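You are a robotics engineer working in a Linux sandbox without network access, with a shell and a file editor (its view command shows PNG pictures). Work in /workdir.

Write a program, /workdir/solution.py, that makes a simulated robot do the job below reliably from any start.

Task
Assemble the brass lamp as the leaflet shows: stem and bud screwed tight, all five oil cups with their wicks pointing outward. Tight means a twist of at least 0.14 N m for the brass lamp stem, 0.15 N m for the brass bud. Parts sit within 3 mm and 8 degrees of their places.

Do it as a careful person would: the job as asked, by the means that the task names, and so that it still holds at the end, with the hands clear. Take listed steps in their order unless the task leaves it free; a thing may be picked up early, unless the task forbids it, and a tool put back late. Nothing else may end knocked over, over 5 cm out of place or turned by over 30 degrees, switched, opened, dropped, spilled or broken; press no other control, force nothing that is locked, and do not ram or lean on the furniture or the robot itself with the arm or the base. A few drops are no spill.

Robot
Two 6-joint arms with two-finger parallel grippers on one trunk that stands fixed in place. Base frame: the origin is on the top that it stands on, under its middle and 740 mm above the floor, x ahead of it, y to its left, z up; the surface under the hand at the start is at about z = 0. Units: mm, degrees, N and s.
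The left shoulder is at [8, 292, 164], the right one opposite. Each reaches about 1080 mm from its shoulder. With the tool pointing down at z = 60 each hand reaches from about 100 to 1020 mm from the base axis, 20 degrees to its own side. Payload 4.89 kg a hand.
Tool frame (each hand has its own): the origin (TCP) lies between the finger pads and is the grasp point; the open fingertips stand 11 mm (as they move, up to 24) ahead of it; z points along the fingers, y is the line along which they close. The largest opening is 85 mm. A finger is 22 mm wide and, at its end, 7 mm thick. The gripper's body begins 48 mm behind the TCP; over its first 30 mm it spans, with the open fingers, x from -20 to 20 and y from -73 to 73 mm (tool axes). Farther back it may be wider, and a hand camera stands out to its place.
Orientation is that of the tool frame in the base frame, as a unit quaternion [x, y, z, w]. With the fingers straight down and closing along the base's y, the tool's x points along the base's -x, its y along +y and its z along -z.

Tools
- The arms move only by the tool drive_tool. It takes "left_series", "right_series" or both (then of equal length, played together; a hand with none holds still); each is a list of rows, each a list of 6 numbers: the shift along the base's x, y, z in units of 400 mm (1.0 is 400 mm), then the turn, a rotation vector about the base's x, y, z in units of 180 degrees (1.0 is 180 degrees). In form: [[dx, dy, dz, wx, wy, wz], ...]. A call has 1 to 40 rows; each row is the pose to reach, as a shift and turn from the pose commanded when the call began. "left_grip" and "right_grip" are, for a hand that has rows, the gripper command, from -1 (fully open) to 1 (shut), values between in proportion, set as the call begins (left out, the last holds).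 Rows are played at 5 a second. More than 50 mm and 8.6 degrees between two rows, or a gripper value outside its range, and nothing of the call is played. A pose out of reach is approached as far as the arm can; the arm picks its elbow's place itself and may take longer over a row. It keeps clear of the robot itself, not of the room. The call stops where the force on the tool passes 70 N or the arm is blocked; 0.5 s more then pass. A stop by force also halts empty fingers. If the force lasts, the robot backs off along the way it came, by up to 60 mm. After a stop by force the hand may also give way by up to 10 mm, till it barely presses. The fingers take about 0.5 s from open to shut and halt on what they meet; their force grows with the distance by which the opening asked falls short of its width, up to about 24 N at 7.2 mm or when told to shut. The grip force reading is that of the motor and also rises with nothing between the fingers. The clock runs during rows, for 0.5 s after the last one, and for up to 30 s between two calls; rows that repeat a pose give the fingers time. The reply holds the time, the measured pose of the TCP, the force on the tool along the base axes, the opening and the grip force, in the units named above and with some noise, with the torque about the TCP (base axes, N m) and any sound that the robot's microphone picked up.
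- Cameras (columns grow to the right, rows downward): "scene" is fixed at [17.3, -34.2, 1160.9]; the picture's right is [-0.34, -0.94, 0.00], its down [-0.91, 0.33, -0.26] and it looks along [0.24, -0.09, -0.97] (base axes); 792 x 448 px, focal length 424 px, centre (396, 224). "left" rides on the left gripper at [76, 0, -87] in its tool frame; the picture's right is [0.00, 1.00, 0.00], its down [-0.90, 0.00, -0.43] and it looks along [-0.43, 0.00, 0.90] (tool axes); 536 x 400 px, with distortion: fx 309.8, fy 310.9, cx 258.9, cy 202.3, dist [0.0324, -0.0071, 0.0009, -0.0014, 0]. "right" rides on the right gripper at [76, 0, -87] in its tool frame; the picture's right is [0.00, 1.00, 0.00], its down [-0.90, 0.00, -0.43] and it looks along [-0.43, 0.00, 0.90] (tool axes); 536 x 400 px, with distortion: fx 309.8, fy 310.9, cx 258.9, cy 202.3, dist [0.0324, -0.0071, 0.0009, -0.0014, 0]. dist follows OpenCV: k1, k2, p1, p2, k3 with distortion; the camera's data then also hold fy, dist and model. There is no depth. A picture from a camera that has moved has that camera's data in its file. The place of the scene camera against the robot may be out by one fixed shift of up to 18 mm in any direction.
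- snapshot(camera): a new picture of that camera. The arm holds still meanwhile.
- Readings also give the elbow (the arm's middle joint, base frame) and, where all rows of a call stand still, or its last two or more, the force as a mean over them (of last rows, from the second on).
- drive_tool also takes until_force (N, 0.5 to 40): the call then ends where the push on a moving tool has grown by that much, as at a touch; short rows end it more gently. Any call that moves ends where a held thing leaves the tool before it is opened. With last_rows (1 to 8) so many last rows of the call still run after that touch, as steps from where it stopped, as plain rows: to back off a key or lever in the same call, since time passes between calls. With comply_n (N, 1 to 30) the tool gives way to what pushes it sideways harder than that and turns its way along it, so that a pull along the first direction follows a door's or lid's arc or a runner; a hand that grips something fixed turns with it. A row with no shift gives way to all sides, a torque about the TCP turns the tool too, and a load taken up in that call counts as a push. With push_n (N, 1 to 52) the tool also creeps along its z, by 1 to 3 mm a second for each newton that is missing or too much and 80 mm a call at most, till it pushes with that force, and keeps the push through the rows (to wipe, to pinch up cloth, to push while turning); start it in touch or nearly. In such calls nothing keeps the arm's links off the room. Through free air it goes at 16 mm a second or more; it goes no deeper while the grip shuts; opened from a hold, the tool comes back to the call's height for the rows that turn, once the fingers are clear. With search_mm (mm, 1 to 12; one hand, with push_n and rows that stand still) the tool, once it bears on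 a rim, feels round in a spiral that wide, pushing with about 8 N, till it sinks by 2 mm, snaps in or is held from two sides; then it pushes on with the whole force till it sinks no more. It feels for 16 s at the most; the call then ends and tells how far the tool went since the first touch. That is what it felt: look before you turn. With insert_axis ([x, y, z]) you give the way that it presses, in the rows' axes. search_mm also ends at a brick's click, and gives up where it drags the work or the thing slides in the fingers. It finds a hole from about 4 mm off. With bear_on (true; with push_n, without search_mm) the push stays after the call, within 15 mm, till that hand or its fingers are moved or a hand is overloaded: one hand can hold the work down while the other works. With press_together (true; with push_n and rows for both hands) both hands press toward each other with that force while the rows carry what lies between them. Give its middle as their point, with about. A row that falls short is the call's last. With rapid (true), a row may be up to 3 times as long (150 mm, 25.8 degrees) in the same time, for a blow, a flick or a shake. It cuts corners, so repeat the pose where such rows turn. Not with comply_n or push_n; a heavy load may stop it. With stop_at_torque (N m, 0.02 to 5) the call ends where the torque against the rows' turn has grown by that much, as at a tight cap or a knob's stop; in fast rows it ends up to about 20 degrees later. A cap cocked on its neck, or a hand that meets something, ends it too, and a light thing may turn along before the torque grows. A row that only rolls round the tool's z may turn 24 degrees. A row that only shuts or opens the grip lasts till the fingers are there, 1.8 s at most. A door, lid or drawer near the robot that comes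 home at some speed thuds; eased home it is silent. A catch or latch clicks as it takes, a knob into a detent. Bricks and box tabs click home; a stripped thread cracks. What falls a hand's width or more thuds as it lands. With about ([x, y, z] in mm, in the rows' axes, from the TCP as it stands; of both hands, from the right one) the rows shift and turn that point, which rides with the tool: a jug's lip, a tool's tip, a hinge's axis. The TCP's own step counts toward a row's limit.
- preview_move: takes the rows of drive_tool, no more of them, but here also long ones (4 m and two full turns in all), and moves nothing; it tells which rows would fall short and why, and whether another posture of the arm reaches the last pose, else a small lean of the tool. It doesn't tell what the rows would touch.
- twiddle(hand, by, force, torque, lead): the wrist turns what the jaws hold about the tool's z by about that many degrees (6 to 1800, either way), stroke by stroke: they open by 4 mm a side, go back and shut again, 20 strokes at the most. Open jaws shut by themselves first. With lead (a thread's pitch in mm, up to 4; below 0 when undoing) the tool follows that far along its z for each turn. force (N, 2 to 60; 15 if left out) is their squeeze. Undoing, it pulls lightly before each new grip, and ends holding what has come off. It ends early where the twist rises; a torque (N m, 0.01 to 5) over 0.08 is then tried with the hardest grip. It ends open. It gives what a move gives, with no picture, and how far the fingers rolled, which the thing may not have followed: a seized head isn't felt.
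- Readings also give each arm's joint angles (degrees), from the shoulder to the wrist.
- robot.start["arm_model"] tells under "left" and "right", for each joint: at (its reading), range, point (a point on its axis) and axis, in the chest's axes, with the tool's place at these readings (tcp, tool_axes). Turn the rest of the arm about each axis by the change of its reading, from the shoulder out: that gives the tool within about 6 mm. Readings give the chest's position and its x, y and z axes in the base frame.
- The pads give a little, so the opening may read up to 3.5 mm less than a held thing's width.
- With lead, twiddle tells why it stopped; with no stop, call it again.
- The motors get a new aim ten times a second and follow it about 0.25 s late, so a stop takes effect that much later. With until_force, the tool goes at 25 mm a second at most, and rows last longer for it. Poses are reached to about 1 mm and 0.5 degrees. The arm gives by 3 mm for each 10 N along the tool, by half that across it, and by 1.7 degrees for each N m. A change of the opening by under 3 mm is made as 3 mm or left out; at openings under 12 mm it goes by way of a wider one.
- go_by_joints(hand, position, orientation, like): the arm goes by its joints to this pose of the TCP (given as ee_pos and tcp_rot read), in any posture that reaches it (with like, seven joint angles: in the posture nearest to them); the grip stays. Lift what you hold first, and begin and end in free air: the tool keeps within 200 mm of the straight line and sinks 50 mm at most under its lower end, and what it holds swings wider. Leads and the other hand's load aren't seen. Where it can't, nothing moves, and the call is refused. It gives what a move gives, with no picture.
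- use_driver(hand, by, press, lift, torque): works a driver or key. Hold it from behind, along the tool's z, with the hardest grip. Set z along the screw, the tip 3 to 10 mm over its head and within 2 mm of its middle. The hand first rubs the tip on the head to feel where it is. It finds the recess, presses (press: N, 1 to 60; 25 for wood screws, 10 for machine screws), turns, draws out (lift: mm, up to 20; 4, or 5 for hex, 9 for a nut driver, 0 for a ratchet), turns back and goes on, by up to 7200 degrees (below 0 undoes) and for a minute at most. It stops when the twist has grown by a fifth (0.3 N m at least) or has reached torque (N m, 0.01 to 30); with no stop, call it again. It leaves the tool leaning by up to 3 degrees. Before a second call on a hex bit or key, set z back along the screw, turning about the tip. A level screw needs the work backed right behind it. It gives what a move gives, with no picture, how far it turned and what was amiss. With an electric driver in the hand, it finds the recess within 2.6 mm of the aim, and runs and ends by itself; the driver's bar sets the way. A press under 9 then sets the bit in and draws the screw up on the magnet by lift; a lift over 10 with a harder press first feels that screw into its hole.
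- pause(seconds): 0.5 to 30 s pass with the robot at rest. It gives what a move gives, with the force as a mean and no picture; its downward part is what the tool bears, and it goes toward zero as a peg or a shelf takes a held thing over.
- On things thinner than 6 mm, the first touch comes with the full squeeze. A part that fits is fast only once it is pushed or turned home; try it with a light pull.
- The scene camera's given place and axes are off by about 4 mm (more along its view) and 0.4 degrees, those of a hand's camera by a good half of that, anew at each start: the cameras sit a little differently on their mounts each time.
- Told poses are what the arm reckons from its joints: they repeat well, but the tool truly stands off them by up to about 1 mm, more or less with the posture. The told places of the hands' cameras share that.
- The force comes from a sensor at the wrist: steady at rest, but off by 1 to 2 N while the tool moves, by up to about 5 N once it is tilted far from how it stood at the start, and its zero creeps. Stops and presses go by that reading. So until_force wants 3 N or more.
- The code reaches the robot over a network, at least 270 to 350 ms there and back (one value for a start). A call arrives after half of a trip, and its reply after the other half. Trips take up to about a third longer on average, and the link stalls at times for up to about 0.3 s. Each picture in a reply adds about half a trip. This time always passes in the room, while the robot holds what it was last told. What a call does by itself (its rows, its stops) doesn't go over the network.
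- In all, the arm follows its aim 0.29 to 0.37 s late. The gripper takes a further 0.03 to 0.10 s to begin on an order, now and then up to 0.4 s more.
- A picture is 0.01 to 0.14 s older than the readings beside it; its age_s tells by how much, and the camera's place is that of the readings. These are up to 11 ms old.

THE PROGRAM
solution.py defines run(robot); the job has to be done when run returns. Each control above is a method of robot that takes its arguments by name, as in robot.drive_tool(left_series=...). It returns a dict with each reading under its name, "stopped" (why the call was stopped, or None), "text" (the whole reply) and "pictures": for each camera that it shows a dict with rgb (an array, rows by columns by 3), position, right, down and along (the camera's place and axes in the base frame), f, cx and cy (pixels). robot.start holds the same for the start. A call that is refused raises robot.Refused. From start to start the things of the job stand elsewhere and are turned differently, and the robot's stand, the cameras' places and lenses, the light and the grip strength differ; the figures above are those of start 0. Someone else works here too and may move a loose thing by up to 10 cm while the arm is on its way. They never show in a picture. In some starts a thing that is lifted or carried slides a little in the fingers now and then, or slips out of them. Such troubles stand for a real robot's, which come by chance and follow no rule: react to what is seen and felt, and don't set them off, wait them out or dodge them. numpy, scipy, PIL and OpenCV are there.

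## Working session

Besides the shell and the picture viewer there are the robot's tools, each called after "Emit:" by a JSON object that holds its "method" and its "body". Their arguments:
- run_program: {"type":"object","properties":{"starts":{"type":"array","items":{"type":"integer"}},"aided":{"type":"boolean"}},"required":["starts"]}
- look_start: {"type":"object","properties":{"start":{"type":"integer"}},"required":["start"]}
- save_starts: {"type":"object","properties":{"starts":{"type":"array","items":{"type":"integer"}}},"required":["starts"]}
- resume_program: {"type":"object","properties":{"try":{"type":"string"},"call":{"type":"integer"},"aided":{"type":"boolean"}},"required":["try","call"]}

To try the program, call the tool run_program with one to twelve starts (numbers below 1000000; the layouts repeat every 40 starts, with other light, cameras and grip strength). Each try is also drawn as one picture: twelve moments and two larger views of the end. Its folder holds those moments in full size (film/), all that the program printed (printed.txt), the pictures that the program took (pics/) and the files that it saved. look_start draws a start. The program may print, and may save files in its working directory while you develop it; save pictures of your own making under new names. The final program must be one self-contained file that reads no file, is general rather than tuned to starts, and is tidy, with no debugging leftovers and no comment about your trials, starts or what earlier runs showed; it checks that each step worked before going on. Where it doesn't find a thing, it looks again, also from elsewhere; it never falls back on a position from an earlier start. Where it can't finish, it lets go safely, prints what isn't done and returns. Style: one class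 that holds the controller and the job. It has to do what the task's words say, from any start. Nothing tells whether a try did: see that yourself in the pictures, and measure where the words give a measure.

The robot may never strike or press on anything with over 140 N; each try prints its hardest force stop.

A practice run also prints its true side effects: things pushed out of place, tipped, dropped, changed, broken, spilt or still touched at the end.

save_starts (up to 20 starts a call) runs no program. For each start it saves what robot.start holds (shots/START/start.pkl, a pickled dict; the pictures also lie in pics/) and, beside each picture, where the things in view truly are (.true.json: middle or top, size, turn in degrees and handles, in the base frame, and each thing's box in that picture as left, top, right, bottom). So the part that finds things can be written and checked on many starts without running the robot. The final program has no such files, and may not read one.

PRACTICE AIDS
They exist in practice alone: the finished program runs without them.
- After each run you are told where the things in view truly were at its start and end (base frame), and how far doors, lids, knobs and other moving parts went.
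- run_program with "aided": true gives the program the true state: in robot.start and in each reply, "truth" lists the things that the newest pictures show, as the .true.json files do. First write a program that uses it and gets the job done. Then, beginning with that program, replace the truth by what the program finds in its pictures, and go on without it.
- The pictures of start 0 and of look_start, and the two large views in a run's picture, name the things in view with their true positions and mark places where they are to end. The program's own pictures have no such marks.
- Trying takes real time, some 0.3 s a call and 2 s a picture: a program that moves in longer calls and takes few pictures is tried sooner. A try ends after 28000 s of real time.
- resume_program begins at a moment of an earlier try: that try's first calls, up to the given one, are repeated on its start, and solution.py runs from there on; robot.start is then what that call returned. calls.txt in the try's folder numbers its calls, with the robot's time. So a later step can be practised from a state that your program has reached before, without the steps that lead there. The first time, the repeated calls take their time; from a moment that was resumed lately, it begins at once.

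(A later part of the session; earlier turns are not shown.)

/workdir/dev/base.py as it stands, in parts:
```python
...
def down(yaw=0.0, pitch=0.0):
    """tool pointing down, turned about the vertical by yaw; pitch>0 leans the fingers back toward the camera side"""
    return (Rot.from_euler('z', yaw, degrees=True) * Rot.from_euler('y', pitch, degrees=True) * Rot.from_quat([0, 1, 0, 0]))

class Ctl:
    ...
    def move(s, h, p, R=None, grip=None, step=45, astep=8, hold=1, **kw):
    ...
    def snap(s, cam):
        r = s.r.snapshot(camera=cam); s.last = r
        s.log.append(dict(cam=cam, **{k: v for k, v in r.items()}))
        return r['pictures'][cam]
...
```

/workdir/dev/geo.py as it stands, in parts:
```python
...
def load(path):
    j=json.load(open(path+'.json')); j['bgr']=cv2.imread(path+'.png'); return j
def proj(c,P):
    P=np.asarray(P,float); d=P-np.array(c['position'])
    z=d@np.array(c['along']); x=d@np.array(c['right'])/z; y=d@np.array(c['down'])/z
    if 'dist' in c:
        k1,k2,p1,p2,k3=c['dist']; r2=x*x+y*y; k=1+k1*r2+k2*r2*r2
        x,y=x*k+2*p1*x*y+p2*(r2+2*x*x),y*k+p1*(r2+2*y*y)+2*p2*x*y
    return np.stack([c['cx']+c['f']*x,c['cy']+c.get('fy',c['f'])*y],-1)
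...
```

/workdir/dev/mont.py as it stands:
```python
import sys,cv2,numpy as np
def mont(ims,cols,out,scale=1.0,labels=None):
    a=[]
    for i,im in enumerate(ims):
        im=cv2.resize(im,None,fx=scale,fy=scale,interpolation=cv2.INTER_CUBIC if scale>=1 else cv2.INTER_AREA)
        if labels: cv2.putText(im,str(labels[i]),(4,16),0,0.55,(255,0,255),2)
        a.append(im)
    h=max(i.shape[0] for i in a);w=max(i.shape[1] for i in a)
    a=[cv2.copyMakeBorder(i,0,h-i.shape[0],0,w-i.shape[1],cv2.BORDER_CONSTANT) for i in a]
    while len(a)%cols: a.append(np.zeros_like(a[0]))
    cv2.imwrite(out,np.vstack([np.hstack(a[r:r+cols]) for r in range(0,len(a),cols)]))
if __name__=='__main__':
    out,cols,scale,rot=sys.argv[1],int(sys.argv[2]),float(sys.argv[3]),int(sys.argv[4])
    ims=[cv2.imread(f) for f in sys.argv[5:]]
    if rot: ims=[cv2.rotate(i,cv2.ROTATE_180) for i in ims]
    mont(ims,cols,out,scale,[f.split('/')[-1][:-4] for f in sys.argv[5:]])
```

View /workdir/pics/a.png

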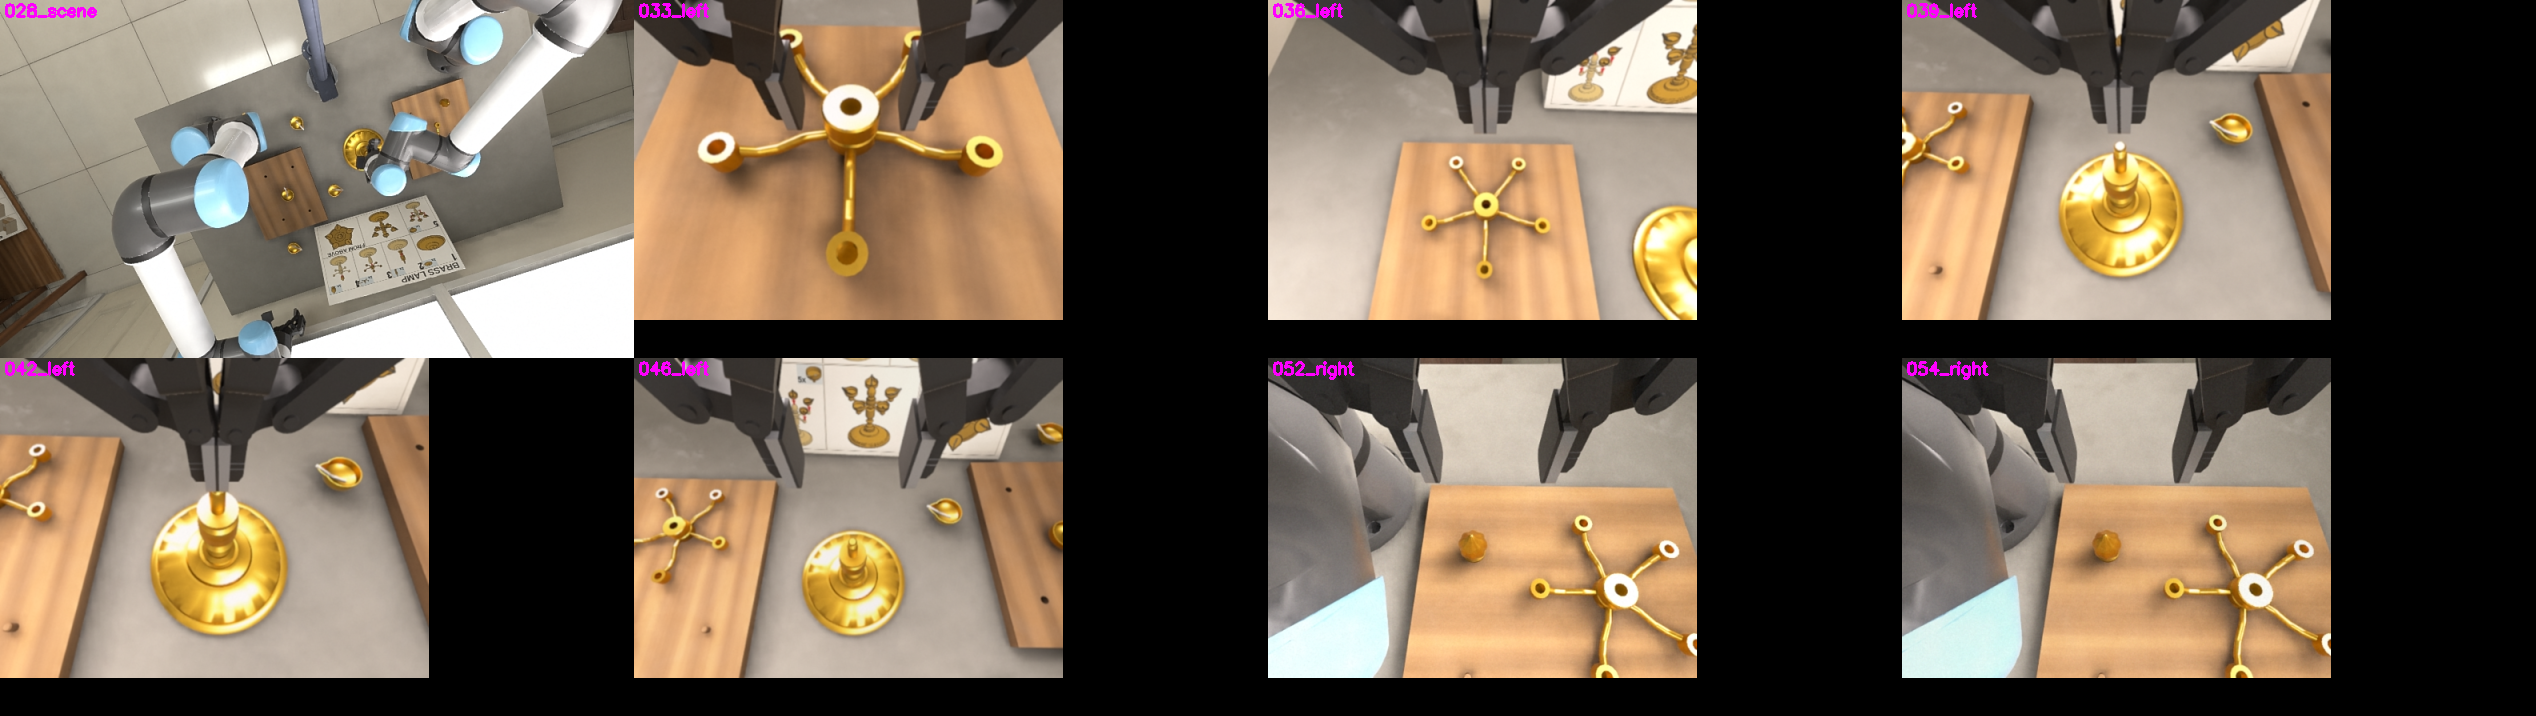

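```bash
cd /workdir
cat > dev/e6.py <<'E'
def g(w): return 1-2*w/85
def run(robot):
    c = Ctl(robot); out = []
    rng = np.random.default_rng(0)
    def survey(h, pts):
        p0, R0 = c.cmd[h]
        o = 'left' if h == 'right' else 'right'
        for tgt, yaw, pitch, via in pts:
            R = down(yaw, pitch)
            w = list((R*R0.inv()).as_rotvec(degrees=True)/180)
            rows = [list((np.array(via)-p0)/400)+w, list((np.array(tgt)-p0)/400)+w]
            t0 = time.time()
            try: r = robot.preview_move(**{h+'_series': rows})['text']
            except robot.Refused as e: r = 'REF '+str(e)
            out.append(dict(h=h, tgt=list(tgt), via=list(via), R=R.as_quat(), yaw=yaw, pitch=pitch, text=r, oq=c.last[o+'_joint angles'], op=c.last[h+'_opening'], dt=time.time()-t0))
    h = 'left'
    c.move(h, [341.5, 306, 200], down(0), grip=g(50))
    c.move(h, [341.5, 306, 57], step=20, hold=2)
    c.move(h, [341.5, 306, 57], grip=1, hold=6)
    for z in (59, 61, 64, 68, 73, 80, 100): c.move(h, [341.5, 306, z], step=2, hold=2)
    c.snap(h)
    c.move(h, [341.5, 306, 55], step=2, until_force=4)
    c.move(h, c.cmd[h][0], grip=g(50), hold=3)
    c.move(h, [341.5, 306, 300])
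    c.move('right', [450, -550, 330], grip=g(50))
    # own shoulder and pole, left arm
    pts = []
    for yaw in (-90, 0, 90):
        for z in (45, 150, 300): pts.append(([150, 330, z], yaw, 0, [400, 330, z]))
        for z in (45, 150, 300): pts.append(([-30, 0, z], yaw, 0, [300, 0, z]))
        for z in (45, 200): pts.append(([0, -30, z], yaw, 0, [200, 150, z]))
        for z in (45, 200): pts.append(([20, -20, z], yaw, 0, [150, -150, z]))
    survey('left', pts)
    for park, yaw in (([350, 400, 620], 0), ([300, 100, 680], -30), ([-150, 800, 400], 100)):
        c.move('left', park, down(yaw))
        print(c.last['left_joint angles'])
        c.move('right', [400, -100, 300], down(60))
        pts = []
        for yaw in (0, 90, 180):
            for z in (52, 150, 280):
                for y in (300, 420): pts.append(([100, y, z], yaw, 0, [400, y, z]))
        survey('right', pts)
        c.move('right', [450, -450, 330], down(0))
        c.snap('scene')
        if park[0] == 300: c.move('left', [450, 600, 500], down(20))
    pickle.dump(out, open('survey.pkl', 'wb'))
E
cat dev/base.py dev/e6.py > solution.py
```

```text
(no output)
```

Emit:
{"method": "run_program", "body": {"starts": [0]}}

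```text
start 0: the program ran to its end; ended at 100 s after 112 calls; force stops 0; side effects: none; picture: runs/011_start0/film.png
truly, at the start (base frame, mm): brass lamp foot middle [279.0, 54.0, 24.0], turned -79.0 degrees; five-armed brass bracket middle [335.0, 306.0, 33.0], turned -91.0 degrees; brass oil cup middle [530.0, -295.0, 15.0], turned 151.0 degrees; brass oil cup middle [113.0, -126.0, 15.0], turned 118.0 degrees; brass oil cup middle [325.0, -245.0, 24.0], turned -90.0 degrees; brass oil cup middle [374.0, -83.0, 15.0], turned 168.0 degrees; brass lamp stem middle [210.0, 239.0, 80.0], turned -91.0 degrees; brass bud middle [212.0, 349.0, 42.0], turned -91.0 degrees; brass lamp leaflet middle [595.0, 1.0, 133.0], turned -93.0 degrees; oil cup board middle [330.0, -265.0, 10.0], turned -90.0 degrees
truly, at the end (base frame, mm): brass lamp foot middle [279.0, 54.0, 24.0], turned -79.0 degrees; five-armed brass bracket middle [335.0, 306.0, 33.0], turned -91.0 degrees; brass oil cup middle [530.0, -295.0, 15.0], turned 151.0 degrees; brass oil cup middle [113.0, -126.0, 15.0], turned 118.0 degrees; brass oil cup middle [325.0, -245.0, 24.0], turned -90.0 degrees; brass oil cup middle [374.0, -83.0, 15.0], turned 168.0 degrees; brass oil cup middle [44.0, -282.0, 15.0], turned 40.0 degrees; brass lamp stem middle [210.0, 239.0, 80.0], turned -91.0 degrees; brass bud middle [212.0, 349.0, 42.0], turned -91.0 degrees; oil cup board middle [330.0, -265.0, 10.0], turned -90.0 degrees
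.5 306.   73. ] -> [341.4 306.   73. ] ang 0.00 F [-0.4, -0.2, -3.5] M [0.04, -0.06, -0.01] op 29.9 23.3 t 17.3 None []
left move [341.5 306.   80. ] -> [341.  305.9  80.1] ang 0.00 F [-0.1, -0.4, -3.3] M [0.07, -0.01, -0.01] op 29.9 23.8 t 19.5 None []
left move [341.5 306.  100. ] -> [341.1 305.9 100. ] ang 0.00 F [0.0, -0.1, -3.5] M [0.03, 0.02, -0.01] op 29.9 24.6 t 22.9 None []
left move [341.5 306.   55. ] -> [340.9 305.7  57.4] ang 0.00 F [0.0, 0.2, -2.2] M [-0.03, 0.0, 0.0] op 29.9 23.5 t 29.2 stopped in row 24 (left hand): the force on the tool changed by as much as was asked; the commanded pose now lies on the row's line, as far along as the tool got []
left move [340.9 305.7  57.4] -> [340.9 305.7  57.4] ang 0.00 F [0.0, -0.3, 0.1] M [0.03, 0.0, 0.0] op 50.8 0.1 t 31.2 None []
left move [341.5 306.  300. ] -> [341.5 305.7 299.6] ang 0.11 F [0.0, 0.0, -0.5] M [-0.02, 0.0, 0.0] op 50.8 0.1 t 33.6 None []
right move [ 450. -550.  330.] -> [ 449.5 -549.9  330.2] ang 0.11 F [0.6, 0.3, 0.0] M [-0.04, 0.08, -0.01] op 50.0 0.1 t 36.0 None []
left move [350. 400. 620.] -> [350.  400.1 619.5] ang 0.11 F [-0.6, -0.7, -0.3] M [0.11, -0.09, -0.01] op 50.8 0.0 t 50.0 None []
[-23.6, -15.0, 0.0, 57.9, 43.0, 89.9, -23.6]
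right move [ 400. -100.  300.] -> [399.4 -99.5 299.7] ang 0.27 F [0.2, 0.0, 0.7] M [0.02, 0.02, -0.01] op 50.0 0.1 t 53.4 None []
right move [ 450. -450.  330.] -> [ 449.4 -449.7  329.8] ang 0.26 F [0.3, 0.0, 0.0] M [-0.01, 0.05, 0.01] op 50.0 0.0 t 62.9 None []
left move [300. 100. 680.] -> [299.6 100.1 680. ] ang 0.29 F [-0.2, 0.1, -0.4] M [-0.01, -0.02, 0.0] op 50.8 0.2 t 66.0 None []
[33.4, 11.5, 0.0, 17.8, 29.2, 89.8, 3.3]
right move [ 400. -100.  300.] -> [399.3 -99.2 300.1] ang 0.34 F [0.5, -0.6, 0.4] M [0.09, 0.05, 0.01] op 50.0 0.0 t 68.8 None []
right move [ 450. -450.  330.] -> [ 449.4 -449.9  330. ] ang 0.38 F [-0.3, 0.2, 0.2] M [-0.04, -0.03, 0.0] op 50.0 0.0 t 78.5 None []
left move [450. 600. 500.] -> [450.1 599.9 500.1] ang 0.30 F [-0.5, -0.5, -0.4] M [0.08, -0.06, 0.0] op 50.8 0.1 t 82.8 None []
left move [-150.  800.  400.] -> [-150.2  799.8  399.7] ang 0.39 F [0.2, -0.4, 0.0] M [0.06, 0.03, 0.01] op 50.8 0.1 t 87.0 None []
[-137.1, -10.1, 0.0, 91.4, 81.2, 89.8, -37.0]
right move [ 400. -100.  300.] -> [399.7 -99.9 299.9] ang 0.15 F [0.5, -0.3, 0.4] M [0.06, 0.06, 0.0] op 50.0 0.1 t 89.8 None []
right move [ 450. -450.  330.] -> [ 449.3 -449.4  330.6] ang 0.36 F [0.3, -0.4, 1.0] M [0.05, 0.05, 0.01] op 50.0 0.1 t 99.2 None []
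```

```bash
cd /workdir; head -14 runs/011_start0/printed.txt | cut -c1-200
```

```text
left move [341.5 306.  200. ] -> [341.7 306.  199.6] ang 0.16 F [0.5, -0.4, 0.1] M [0.06, 0.08, 0.0] op 50.4 0.0 t 2.7 None []
left move [341.5 306.   57. ] -> [340.9 306.6  57.4] ang 0.00 F [0.6, 0.0, 0.7] M [0.02, 0.09, -0.01] op 50.4 0.1 t 5.7 None []
left move [341.5 306.   57. ] -> [340.8 306.6  57.5] ang 0.00 F [-0.2, -0.1, 0.6] M [0.07, 0.1, 0.0] op 29.9 23.4 t 8.5 None []
left move [341.5 306.   59. ] -> [341.7 306.   58.2] ang 0.00 F [0.1, -0.1, -2.9] M [0.02, 0.03, -0.01] op 29.9 23.8 t 10.1 None []
left move [341.5 306.   61. ] -> [341.6 305.9  60.6] ang 0.00 F [-0.1, -0.1, -3.3] M [0.02, -0.01, -0.02] op 29.9 23.6 t 11.7 None []
left move [341.5 306.   64. ] -> [341.4 305.9  63.7] ang 0.00 F [-0.2, -0.3, -3.4] M [0.05, -0.02, -0.02] op 29.9 24.4 t 13.5 None []
left move [341.5 306.   68. ] -> [341.5 305.9  67.9] ang 0.00 F [0.1, -0.4, -3.3] M [0.06, 0.03, -0.01] op 29.9 23.9 t 15.3 None []
left move [341.5 306.   73. ] -> [341.4 306.   73. ] ang 0.00 F [-0.4, -0.2, -3.5] M [0.04, -0.06, -0.01] op 29.9 23.3 t 17.3 None []
left move [341.5 306.   80. ] -> [341.  305.9  80.1] ang 0.00 F [-0.1, -0.4, -3.3] M [0.07, -0.01, -0.01] op 29.9 23.8 t 19.5 None []
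left move [341.5 306.  100. ] -> [341.1 305.9 100. ] ang 0.00 F [0.0, -0.1, -3.5] M [0.03, 0.02, -0.01] op 29.9 24.6 t 22.9 None []
left move [341.5 306.   55. ] -> [340.9 305.7  57.4] ang 0.00 F [0.0, 0.2, -2.2] M [-0.03, 0.0, 0.0] op 29.9 23.5 t 29.2 stopped in row 24 (left hand): the force on the tool changed by as much as was 
left move [340.9 305.7  57.4] -> [340.9 305.7  57.4] ang 0.00 F [0.0, -0.3, 0.1] M [0.03, 0.0, 0.0] op 50.8 0.1 t 31.2 None []
left move [341.5 306.  300. ] -> [341.5 305.7 299.6] ang 0.11 F [0.0, 0.0, -0.5] M [-0.02, 0.0, 0.0] op 50.8 0.1 t 33.6 None []
right move [ 450. -550.  330.] -> [ 449.5 -549.9  330.2] ang 0.11 F [0.6, 0.3, 0.0] M [-0.04, 0.08, -0.01] op 50.0 0.1 t 36.0 None []
```

```bash
cd /workdir; cat > dev/kin.py <<'E'
import numpy as np
from scipy.spatial.transform import Rotation as Rot
Z=np.array([0,0,1.])
SIDE={'right':1,'left':-1}
def frames(hand,q):
    s=SIDE[hand]; q=np.radians(q)
    th=s*q[0]; u=np.array([np.cos(th),np.sin(th),0]); n=s*np.cross(Z,u)
    d=lambda a:np.sin(a)*u+np.cos(a)*Z
    B=np.array([60,-420*s,164.]); S=B+138*n; E=S+425*d(q[1]); E2=E-131*n; W1=E2+392*d(q[1]+q[3]); W2=W1+127*n
    phi=q[1]+q[3]-q[4]; a=d(phi+np.pi/2); W3=W2+100*a
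    tz=np.cos(q[5])*n-np.sin(q[5])*d(phi)
    return dict(B=B,S=S,E=E,E2=E2,W1=W1,W2=W2,W3=W3,n=n,a=a,tz=tz,T=W3+242*tz,u=u)
def ik(hand,p,R):
    s=SIDE[hand]; M=R.as_matrix(); tz=M[:,2]
    W3=np.asarray(p)-242*tz; B=np.array([60,-420*s,164.]); v=W3-B; r=np.hypot(v[0],v[1])
    if r<134.1: return None
    th=np.arctan2(v[1],v[0])-s*np.arcsin(134/r); u=np.array([np.cos(th),np.sin(th),0]); n=s*np.cross(Z,u)
    q6=np.arccos(np.clip(tz@n,-1,1)); phi=np.arctan2(-tz@u,-tz[2])
    a=np.cos(phi)*u-np.sin(phi)*Z; w=v-100*a; x,z=w@u,w[2]
    c=(x*x+z*z-425**2-392**2)/(2*425*392)
    if abs(c)>1: return None
    q4=np.arccos(c); q2=np.arctan2(x,z)-np.arctan2(392*np.sin(q4),425+392*np.cos(q4))
    q7=s*np.arctan2(np.cross(-a,M[:,0])@tz,-a@M[:,0])
    return np.degrees([s*th,q2,0,q4,q2+q4-phi,q6,q7])
def capsules(hand,q):
    f=frames(hand,q); n=f['n']; ua=(f['E']-f['S'])/425; fa=(f['W1']-f['E2'])/392
    return dict(base=(f['B']-100*Z,f['B']+20*Z,60),shoulder=(f['S']-100*n,f['S']+20*n,60),upper=(f['S'],f['S']+400*ua,50),
      elbow=(f['E2']+20*n,f['E2']+140*n,55),fore=(f['E2']+10*fa,f['E2']+390*fa,38),w1=(f['W1']-20*n,f['W1']+120*n,40),
      w2=(f['W2']-20*f['a'],f['W3'],40),w3=(f['W3']-20*f['tz'],f['W3']+100*f['tz'],40),grip=(f['W3']+100*f['tz'],f['T']-48*f['tz'],40),fing=(f['T']-48*f['tz'],f['T']+10*f['tz'],20))
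def dist(a,b):
    t=np.linspace(0,1,40)[:,None]
    A=a[0]+t*(a[1]-a[0]);B=b[0]+t*(b[1]-b[0])
    return np.linalg.norm(A[:,None]-B[None],axis=-1).min()-a[2]-b[2]
E
python3 - <<'E'
import sys,re,pickle; sys.path.insert(0,'dev')
from kin import *
L=pickle.load(open('runs/007_start0/log.pkl','rb')) if 0 else pickle.load(open('runs/004_start0/log.pkl','rb'))
for r in L[::3]:
    for h in SIDE:
        print(h,np.round(ik(h,r[h+'_ee_pos'],Rot.from_quat(r[h+'_tcp_rot']))-r[h+'_joint angles'],1),end=' ')
    print()
S=pickle.load(open('runs/011_start0/survey.pkl','rb'))
print(np.mean([s['dt'] for s in S]))
for s in S:
    m=re.search(r'row (\d): (.*?); short by ([\d.]+) mm',s['text'])
    if not m: print(s['tgt'],s['yaw'],s['text'][:60]); continue
    if m[1]=='1': print(s['tgt'],s['yaw'],'row1',m[2],m[3]); continue
    t=np.array(s['tgt'],float);v=np.array(s['via'],float);p=t+(v-t)/np.linalg.norm(v-t)*float(m[3])
    h=s['h'];o='left' if h=='right' else 'right'
    q=ik(h,p,Rot.from_quat(s['R']));A=capsules(h,q);B=capsules(o,s['oq'])
    d=[(dist(A[a],B[b]),a,'o_'+b) for a in A for b in B]+[(dist(A[a],A[b]),a,b) for a in ('w1','w2','w3','grip','fing') for b in ('base','shoulder','upper')]
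    print(np.round(p),s['yaw'],'oq1',s['oq'][0],m[2][19:],[(round(x),a,b) for x,a,b in sorted(d)[:2]] if not(h=='left' and s['tgt'][0]<100) else '')
E
```

```text
Traceback (most recent call last):
  File "<stdin>", line 6, in <module>
KeyError: 'right_ee_pos'
```

```bash
cd /workdir; cat > dev/an1.py <<'E'
import sys,re,pickle; sys.path.insert(0,'dev')
from kin import *
L=pickle.load(open('runs/004_start0/log.pkl','rb'))
print([k for k in L[0]], L[0]['text'])
for r in [pickle.load(open(f'shots/{s}/start.pkl','rb')) for s in (0,1,28)]:
    for h in SIDE:
        print(h,np.round(ik(h,r[h+'_ee_pos'],Rot.from_quat(r[h+'_tcp_rot']))-r[h+'_joint angles'],1),end=' ')
    print()
S=pickle.load(open('runs/011_start0/survey.pkl','rb'))
print(np.mean([s['dt'] for s in S]))
for s in S:
    m=re.search(r'row (\d): (.*?); short by ([\d.]+) mm',s['text'])
    if not m: print(s['tgt'],s['yaw'],s['text'][:60]); continue
    if m[1]=='1': print(s['tgt'],s['yaw'],'row1',m[2][19:],m[3]); continue
    t=np.array(s['tgt'],float);v=np.array(s['via'],float);p=t+(v-t)/np.linalg.norm(v-t)*float(m[3])
    h=s['h'];o='left' if h=='right' else 'right'
    q=ik(h,p,Rot.from_quat(s['R']));A=capsules(h,q);B=capsules(o,s['oq'])
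    d=[(dist(A[a],B[b]),a,'o_'+b) for a in A for b in B]+[(dist(A[a],A[b]),a,b) for a in ('w1','w2','w3','grip','fing') for b in ('base','shoulder','upper')]
    print(np.round(p).astype(int),s['yaw'],'oq1',round(s['oq'][0]),m[2][23:],' '.join('%d %s-%s'%x for x in sorted(d)[:2]) if not(h=='left' and s['tgt'][0]<100) else '')
E
python3 dev/an1.py
```

```text
['cam', 'stopped', 'text', 'taken', 'truth', 'pictures'] taken
right [ 0.  -0.   0.   0.   0.1  0.   0. ] left [-0. -0.  0. -0.  0.  0. -0.] 
right [-0.  -0.1  0.   0.  -0.   0.   0.1] left [ 0.  0.  0.  0.  0. -0.  0.] 
right [ 0.1 -0.   0.  -0.   0.   0.   0.1] left [-0.  -0.1  0.   0.  -0.   0.   0.1] 
0.5279929609525771
[277 330  45] -90 oq1 -38 robot's body 34 w2-upper 38 w1-base
[238 330 150] -90 oq1 -38 robot's body 51 grip-shoulder 61 grip-upper
[161 330 300] -90 oq1 -38 robot's body 47 fing-shoulder 54 fing-upper
[95  0 45] -90 oq1 -38 robot's body 
[ 58   0 150] -90 oq1 -38 robot's body 
[ 23   0 300] -90 oq1 -38 robot's body 
[80 42 45] -90 oq1 -38 robot's body 
[ 46  11 200] -90 oq1 -38 robot's body 
[ 59 -59  45] -90 oq1 -38 robot's body 
[ 32 -32 200] -90 oq1 -38 robot's body 
[277 330  45] 0 oq1 -38 robot's body 34 w2-upper 38 w1-base
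[225 330 150] 0 oq1 -38 robot's body 36 grip-shoulder 46 grip-upper
[163 330 300] 0 oq1 -38 robot's body 48 fing-shoulder 57 fing-upper
[106   0  45] 0 oq1 -38 robot's body 
[ 80   0 150] 0 oq1 -38 robot's body 
[ 44   0 300] 0 oq1 -38 robot's body 
[68 32 45] 0 oq1 -38 robot's body 
[ 62  26 200] 0 oq1 -38 robot's body 
[ 59 -59  45] 0 oq1 -38 robot's body 
[ 33 -33 200] 0 oq1 -38 robot's body 
[277 330  45] 90 oq1 -38 robot's body 34 w2-upper 38 w1-base
[238 330 150] 90 oq1 -38 robot's body 51 grip-shoulder 61 grip-upper
[163 330 300] 90 oq1 -38 robot's body 48 fing-shoulder 57 fing-upper
[95  0 45] 90 oq1 -38 robot's body 
[ 58   0 150] 90 oq1 -38 robot's body 
[ 23   0 300] 90 oq1 -38 robot's body 
[80 42 45] 90 oq1 -38 robot's body 
[ 46  11 200] 90 oq1 -38 robot's body 
[20, -20, 45] 90 row1 the other arm 25.0
[20, -20, 200] 90 row1 the other arm 4.0
[298 300  52] 0 oq1 -24 other arm 76 grip-o_shoulder 79 w3-o_shoulder
[245 420  52] 0 oq1 -24 other arm 27 w2-o_upper 44 w1-o_upper
[270 300 150] 0 oq1 -24 other arm 52 grip-o_shoulder 68 grip-o_upper
[100, 420, 150] 0 row1 (1 is at the shoulder) 13.0
[206 300 280] 0 oq1 -24 other arm 38 grip-o_upper 44 fing-o_upper
[100, 420, 280] 0 row1 (1 is at the shoulder) 66.0
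[265 300  52] 90 oq1 -24 other arm 43 grip-o_shoulder 46 w3-o_shoulder
[235 420  52] 90 oq1 -24 other arm 18 w2-o_upper 35 w1-o_upper
[255 300 150] 90 oq1 -24 other arm 38 grip-o_shoulder 53 grip-o_upper
[100, 420, 150] 90 row1 (1 is at the shoulder) 13.0
[201 300 280] 90 oq1 -24 other arm 33 grip-o_upper 39 fing-o_upper
[100, 420, 280] 90 row1 (1 is at the shoulder) 66.0
[255 300  52] 180 oq1 -24 other arm 34 grip-o_shoulder 37 w3-o_shoulder
[235 420  52] 180 oq1 -24 other arm 18 w2-o_upper 35 w1-o_upper
[235 300 150] 180 oq1 -24 other arm 19 grip-o_shoulder 34 fing-o_shoulder
[100, 420, 150] 180 row1 (1 is at the shoulder) 11.0
[189 300 280] 180 oq1 -24 other arm 22 grip-o_upper 27 fing-o_upper
[100, 420, 280] 180 row1 (1 is at the shoulder) 66.0
[165 300  52] 0 oq1 33 other arm 53 grip-o_shoulder 54 w2-o_upper
[238 420  52] 0 oq1 33 other arm 78 grip-o_base 78 w3-o_base
[156 300 150] 0 oq1 33 other arm 27 w2-o_upper 40 w1-o_upper
[100, 420, 150] 0 row1 (1 is at the shoulder) 13.0
[204 300 280] 0 oq1 33 other arm 13 w3-o_elbow 22 w2-o_elbow
[100, 420, 280] 0 row1 (1 is at the shoulder) 66.0
[131 300  52] 90 oq1 33 other arm 24 w2-o_upper 25 grip-o_shoulder
[210 420  52] 90 oq1 33 robot's body 50 grip-o_base 50 w3-o_base
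[136 300 150] 90 oq1 33 other arm 10 w2-o_upper 21 w3-o_upper
[100, 420, 150] 90 row1 (1 is at the shoulder) 13.0
[204 300 280] 90 oq1 33 other arm 13 w3-o_elbow 22 w2-o_elbow
[100, 420, 280] 90 row1 (1 is at the shoulder) 66.0
[145 300  52] 180 oq1 33 robot's body 37 grip-o_shoulder 37 w2-o_upper
[197 420  52] 180 oq1 33 other arm 37 grip-o_base 37 w3-o_base
[130 300 150] 180 oq1 33 other arm 5 w2-o_upper 15 w3-o_upper
[100, 420, 150] 180 row1 (1 is at the shoulder) 11.0
[204 300 280] 180 oq1 33 other arm 13 w3-o_elbow 22 w2-o_elbow
[100, 420, 280] 180 row1 (1 is at the shoulder) 66.0
[145 300  52] 0 oq1 -137 robot's body 47 grip-o_base 47 w3-o_base
[251 420  52] 0 oq1 -137 other arm 21 w3-o_upper 24 w2-o_upper
[123 300 150] 0 oq1 -137 other arm 36 grip-o_base 55 fing-o_base
[100, 420, 150] 0 row1 (1 is at the shoulder) 13.0
[208 300 280] 0 oq1 -137 other arm 27 w3-o_elbow 35 w2-o_elbow
[100, 420, 280] 0 row1 (1 is at the shoulder) 66.0
[120 300  52] 90 oq1 -137 other arm 34 grip-o_base 34 w3-o_base
[244 420  52] 90 oq1 -137 other arm 16 w3-o_upper 20 w2-o_upper
[100, 300, 150] 90 every row is in reach
[100, 420, 150] 90 row1 (1 is at the shoulder) 13.0
[208 300 280] 90 oq1 -137 other arm 27 w3-o_elbow 35 w2-o_elbow
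[100, 420, 280] 90 row1 (1 is at the shoulder) 66.0
[145 300  52] 180 oq1 -137 robot's body 47 grip-o_base 47 w3-o_base
[240 420  52] 180 oq1 -137 other arm 14 w3-o_upper 17 w2-o_upper
[122 300 150] 180 oq1 -137 other arm 35 grip-o_base 55 fing-o_base
[100, 420, 150] 180 row1 (1 is at the shoulder) 11.0
[208 300 280] 180 oq1 -137 other arm 27 w3-o_elbow 35 w2-o_elbow
[100, 420, 280] 180 row1 (1 is at the shoulder) 66.0
```

```bash
cd /workdir
mkdir -p src; cat > src/a_geometry.py <<'E'
"""Assembles the brass lamp: stem, bracket, bud and five oil cups.

Poses are 4x4 matrices in the base frame; lengths are in mm and angles in degrees.
"""
import itertools
from types import SimpleNamespace

import cv2
import numpy as np
from scipy import ndimage
from scipy.spatial.transform import Rotation

X, Y, Z = np.eye(3)
HANDS = ("left", "right")
OTHER = {"left": "right", "right": "left"}


# ---------------------------------------------------------------- poses

def shift(*offset):
    pose = np.eye(4)
    pose[:3, 3] = np.hstack(offset)
    return pose


def turn(axis, angle=1.0):
    pose = np.eye(4)
    pose[:3, :3] = cv2.Rodrigues(np.radians(angle) * np.asarray(axis, float))[0]
    return pose


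def invert(pose):
    return np.linalg.inv(pose)


def carry(pose, points):
    """Points moved by a pose, or by each of a stack of poses."""
    points = np.asarray(points, float)
    if pose.ndim == 2:
        return points @ pose[:3, :3].T + pose[:3, 3]
    return points @ pose[:, :3, :3].transpose(0, 2, 1) + pose[:, None, :3, 3]


def length(vectors):
    return np.sqrt((np.asarray(vectors, float) ** 2).sum(-1))


def unit(vectors):
    return vectors / np.maximum(length(vectors), 1e-9)[..., None]


def rotation_between(start, end):
    """The rotation vector, in base axes, that turns one pose into another."""
    return Rotation.from_matrix(end[:3, :3] @ start[:3, :3].T).as_rotvec(degrees=True)


def heading(vector):
    return np.degrees(np.arctan2(vector[1], vector[0]))


def level(angle):
    return np.array([np.cos(np.radians(angle)), np.sin(np.radians(angle)), 0.0])


def wrap(angle, period=360.0):
    return (angle + period / 2) % period - period / 2


def lean(pose):
    """The angle between a pose's z and the vertical."""
    return np.degrees(np.arccos(np.clip(pose[2, 2], -1, 1)))


def blend(start, end, share):
    """The pose part of the way along the straight move between two poses."""
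    pose = turn(rotation_between(start, end), share) @ start
    pose[:3, 3] = start[:3, 3] + share * (end[:3, 3] - start[:3, 3])
    return pose


DOWN = np.diag([-1.0, 1.0, -1.0, 1.0])


# ---------------------------------------------------------------- the arms

UPPER_ARM, FOREARM, WRIST, TOOL = 425.0, 392.0, 100.0, 242.0
SHOULDER_OFFSET, FOREARM_OFFSET, WRIST_OFFSET = 138.0, 7.0, 134.0
JOINT_RANGE = np.array([[-165, 165], [-90, 107], [14, 158], [-60, 268], [15, 165], [-170, 170]])


def arm_points(arm, joints):
    """The joints' places and the tool's pose for each row of six joint angles."""
    swing, shoulder, elbow, pitch, yaw, roll = np.radians(np.atleast_2d(joints)).T[:, :, None]
    ahead = np.cos(swing) * X + arm.side * np.sin(swing) * Y
    aside = arm.side * np.cross(Z, ahead)
    slope = shoulder + elbow - pitch
    wrist_axis = np.cos(slope) * ahead - np.sin(slope) * Z
    tool_z = np.cos(yaw) * aside - np.sin(yaw) * (np.sin(slope) * ahead + np.cos(slope) * Z)
    tool_x = -np.cos(roll) * wrist_axis - arm.side * np.sin(roll) * np.cross(tool_z, wrist_axis)
    upper = UPPER_ARM * (np.sin(shoulder) * ahead + np.cos(shoulder) * Z)
    fore = FOREARM * (np.sin(shoulder + elbow) * ahead + np.cos(shoulder + elbow) * Z)
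    at = SimpleNamespace(aside=aside, wrist_axis=wrist_axis, tool_z=tool_z)
    at.base = arm.base + 0 * ahead
    at.shoulder = at.base + SHOULDER_OFFSET * aside
    at.upper_end = at.shoulder + upper
    at.elbow = at.base + upper + FOREARM_OFFSET * aside
    at.fore_end = at.elbow + fore
    at.wrist = at.base + upper + fore + WRIST_OFFSET * aside
    at.flange = at.wrist + WRIST * wrist_axis
    at.tool = np.tile(np.eye(4), (len(ahead), 1, 1))
    at.tool[:, :3] = np.stack([tool_x, np.cross(tool_z, tool_x), tool_z, at.flange + TOOL * tool_z], -1)
    return at


def arm_joints(arm, tools):
    """The joint angles, elbow up, for each tool pose, and whether the arm reaches it."""
    tools = np.asarray(tools).reshape(-1, 4, 4)
    tool_x, tool_z = tools[:, :3, 0], tools[:, :3, 2]
    flange = tools[:, :3, 3] - TOOL * tool_z - arm.base
    radius = length(flange[:, :2])
    swing = arm.side * np.arctan2(flange[:, 1], flange[:, 0]) - np.arcsin(np.minimum(WRIST_OFFSET / radius, 1))
    ahead = np.cos(swing)[:, None] * X + arm.side * np.sin(swing)[:, None] * Y
    yaw = np.arccos(np.clip((tool_z * arm.side * np.cross(Z, ahead)).sum(1), -1, 1))
    slope = np.arctan2(-(tool_z * ahead).sum(1), -tool_z[:, 2])
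    wrist_axis = np.cos(slope)[:, None] * ahead - np.sin(slope)[:, None] * Z
    wrist = flange - WRIST * wrist_axis
    out, up = (wrist * ahead).sum(1), wrist[:, 2]
    bend = (out ** 2 + up ** 2 - UPPER_ARM ** 2 - FOREARM ** 2) / (2 * UPPER_ARM * FOREARM)
    elbow = np.arccos(np.clip(bend, -1, 1))
    shoulder = np.arctan2(out, up) - np.arctan2(FOREARM * np.sin(elbow), UPPER_ARM + FOREARM * np.cos(elbow))
    roll = arm.side * np.arctan2(-(np.cross(wrist_axis, tool_x) * tool_z).sum(1), -(wrist_axis * tool_x).sum(1))
    joints = np.degrees(np.stack([swing, shoulder, elbow, shoulder + elbow - slope, yaw, roll], 1))
    joints[:, 0] = wrap(joints[:, 0])
    within = ((joints > JOINT_RANGE[:, 0]) & (joints < JOINT_RANGE[:, 1])).all(1)
    return joints, within & (radius > WRIST_OFFSET + 25)


def arm_links(at):
    """The links as capsules (end, end, radius), from the base out to the gripper's body."""
    return [(at.base - 170 * Z, at.base - 130 * Z, 74), (at.base - 100 * Z, at.base + 20 * Z, 60),
            (at.base + 38 * at.aside, at.shoulder + 20 * at.aside, 60), (at.shoulder, at.upper_end, 50),
            (at.elbow + 20 * at.aside, at.upper_end + 9 * at.aside, 55), (at.elbow, at.fore_end, 40),
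            (at.fore_end - 20 * at.aside, at.wrist, 42), (at.wrist - 20 * at.wrist_axis, at.flange, 42),
            (at.flange - 20 * at.tool_z, at.flange + (TOOL - 100) * at.tool_z, 42)]


def capsule_distance(points, start, end, radius):
    line = end - start
    share = np.clip(((points - start) * line).sum(-1) / (line * line).sum(-1), 0, 1)
    return length(points - start - share[..., None] * line) - radius


def box_distance(points, low, high):
    beyond = np.maximum(np.asarray(low) - points, points - np.asarray(high))
    return length(np.maximum(beyond, 0)) + np.minimum(beyond.max(-1), 0)


MAST = [(np.array([-15.0, 0, 0]), np.array([-15.0, 0, 90]), 45),
        (np.array([-60.0, 0, 115]), np.array([15.0, 0, 115]), 30),
        (np.array([-20.0, 0, 110]), np.array([-130.0, 0, 1000]), 22),
        (np.array([-130.0, 0, 1050]), np.array([30.0, 0, 1100]), 90)]


# ---------------------------------------------------------------- the gripper

FULL_OPENING = 85.0


def fingertip(opening):
    """How far the fingertips stand ahead of the TCP."""
    return np.interp(opening, [0, 26, 42, 60, 72, 85], [24.0, 23.6, 22.1, 18.6, 15.3, 10.9])


def finger_blocks(opening):
    """The corners of convex blocks that make up the two fingers, in the tool frame."""
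    tip, half = fingertip(opening), opening / 2
    sections = [(tip, 7, half, half + 7), (tip - 4, 11, half, half + 7), (tip - 8, 11, half, half + 10),
                (tip - 24, 11, half, half + 14), (tip - 38, 14, half, half + 22),
                (tip - 48, 19, half + 2, half + 31), (-62, 20, 14, 63 + 0.12 * opening)]
    rings = [[(sx * x, y, z) for sx in (-1, 1) for y in (inner, outer)] for z, x, inner, outer in sections]
    return [np.array(near + far) * (1, side, 1) for side in (-1, 1) for near, far in zip(rings, rings[1:])]


def gripper_points(opening):
    """Points on the fingers, the body and the camera, in the tool frame."""
    points = []
    for block in finger_blocks(opening):
        for ring in (block[:4], (block[:4] + block[4:]) / 2):
            points += [ring, (ring[:2] + ring[2:]) / 2]
    points.append([(x, y, z) for x in (-20, 0, 20) for y in (-28, -14, 0, 14, 28) for z in (-48,)])
    points.append([(x, y, -80) for x in (-20, 20) for y in (-70, -45, 45, 70)])
    points.append([(x, y, z) for x, z in ((52, -92), (76, -80), (100, -69), (112, -95), (90, -125), (60, -135))
                   for y in (-24, 0, 24)])
    return np.vstack(points)
E
cat > dev/build.py <<'E'
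import sys,glob
src=''.join(open(f).read()+'\n\n' for f in sorted(glob.glob('/workdir/src/*.py'))).rstrip()+'\n'
for f in sys.argv[1:]: src+='\n\n'+open(f).read()
open('/workdir/solution.py','w').write(src)
compile(src,'solution.py','exec')
E
python3 - <<'E'
import pickle,sys
exec(open('src/a_geometry.py').read())
sys.path.insert(0,'dev'); import kin
rng=np.random.default_rng(0)
for h,s in (('left',-1),('right',1)):
    arm=SimpleNamespace(side=s,base=np.array([60,-420.*s,164]))
    q=np.array([[20,10,80,70,60,40],[-30,-10,110,130,110,-100.]])
    at=arm_points(arm,q); print(arm_joints(arm,at.tool))
    print(np.round(kin.ik(h,at.tool[0,:3,3],Rotation.from_matrix(at.tool[0,:3,:3])),1))
    st=pickle.load(open('shots/0/start.pkl','rb'))
    print(np.round(arm_points(arm,np.delete(st[h+'_joint angles'],2)).tool[0],2))
E
python3 - <<'E'
import sys; sys.path.insert(0,'dev')
from geo import *
exec(open('src/a_geometry.py').read())
ims=[]
for s in (0,6,7,8,31,22):
    c=load(f'shots/{s}/pics/000_scene'); im=c['bgr'].copy()
    for a,b,r in MAST:
        for t in np.linspace(0,1,8):
            p=a+t*(b-a); d=(p-c['position'])@c['along']
            if d>100: cv2.circle(im,tuple(int(v) for v in proj(c,p)),int(r*c['f']/d),(0,0,255),1)
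    ims.append(im)
from mont import mont
mont(ims,3,'pics/a.png',0.8)
E
```

```text
(array([[  20.,   10.,   80.,   70.,   60.,   40.],
       [ -30.,  -10.,  110.,  130.,  110., -100.]]), array([ True,  True]))
[20. 10.  0. 80. 70. 60. 40.]
[[ -1.     0.    -0.   555.63]
 [ -0.     1.     0.    75.23]
 [  0.     0.    -1.   302.45]
 [  0.     0.     0.     1.  ]]
(array([[  20.,   10.,   80.,   70.,   60.,   40.],
       [ -30.,  -10.,  110.,  130.,  110., -100.]]), array([ True,  True]))
[20. 10.  0. 80. 70. 60. 40.]
[[  -1.      0.     -0.    616.32]
 [  -0.      1.      0.   -356.17]
 [   0.      0.     -1.    281.67]
 [   0.      0.      0.      1.  ]]
```

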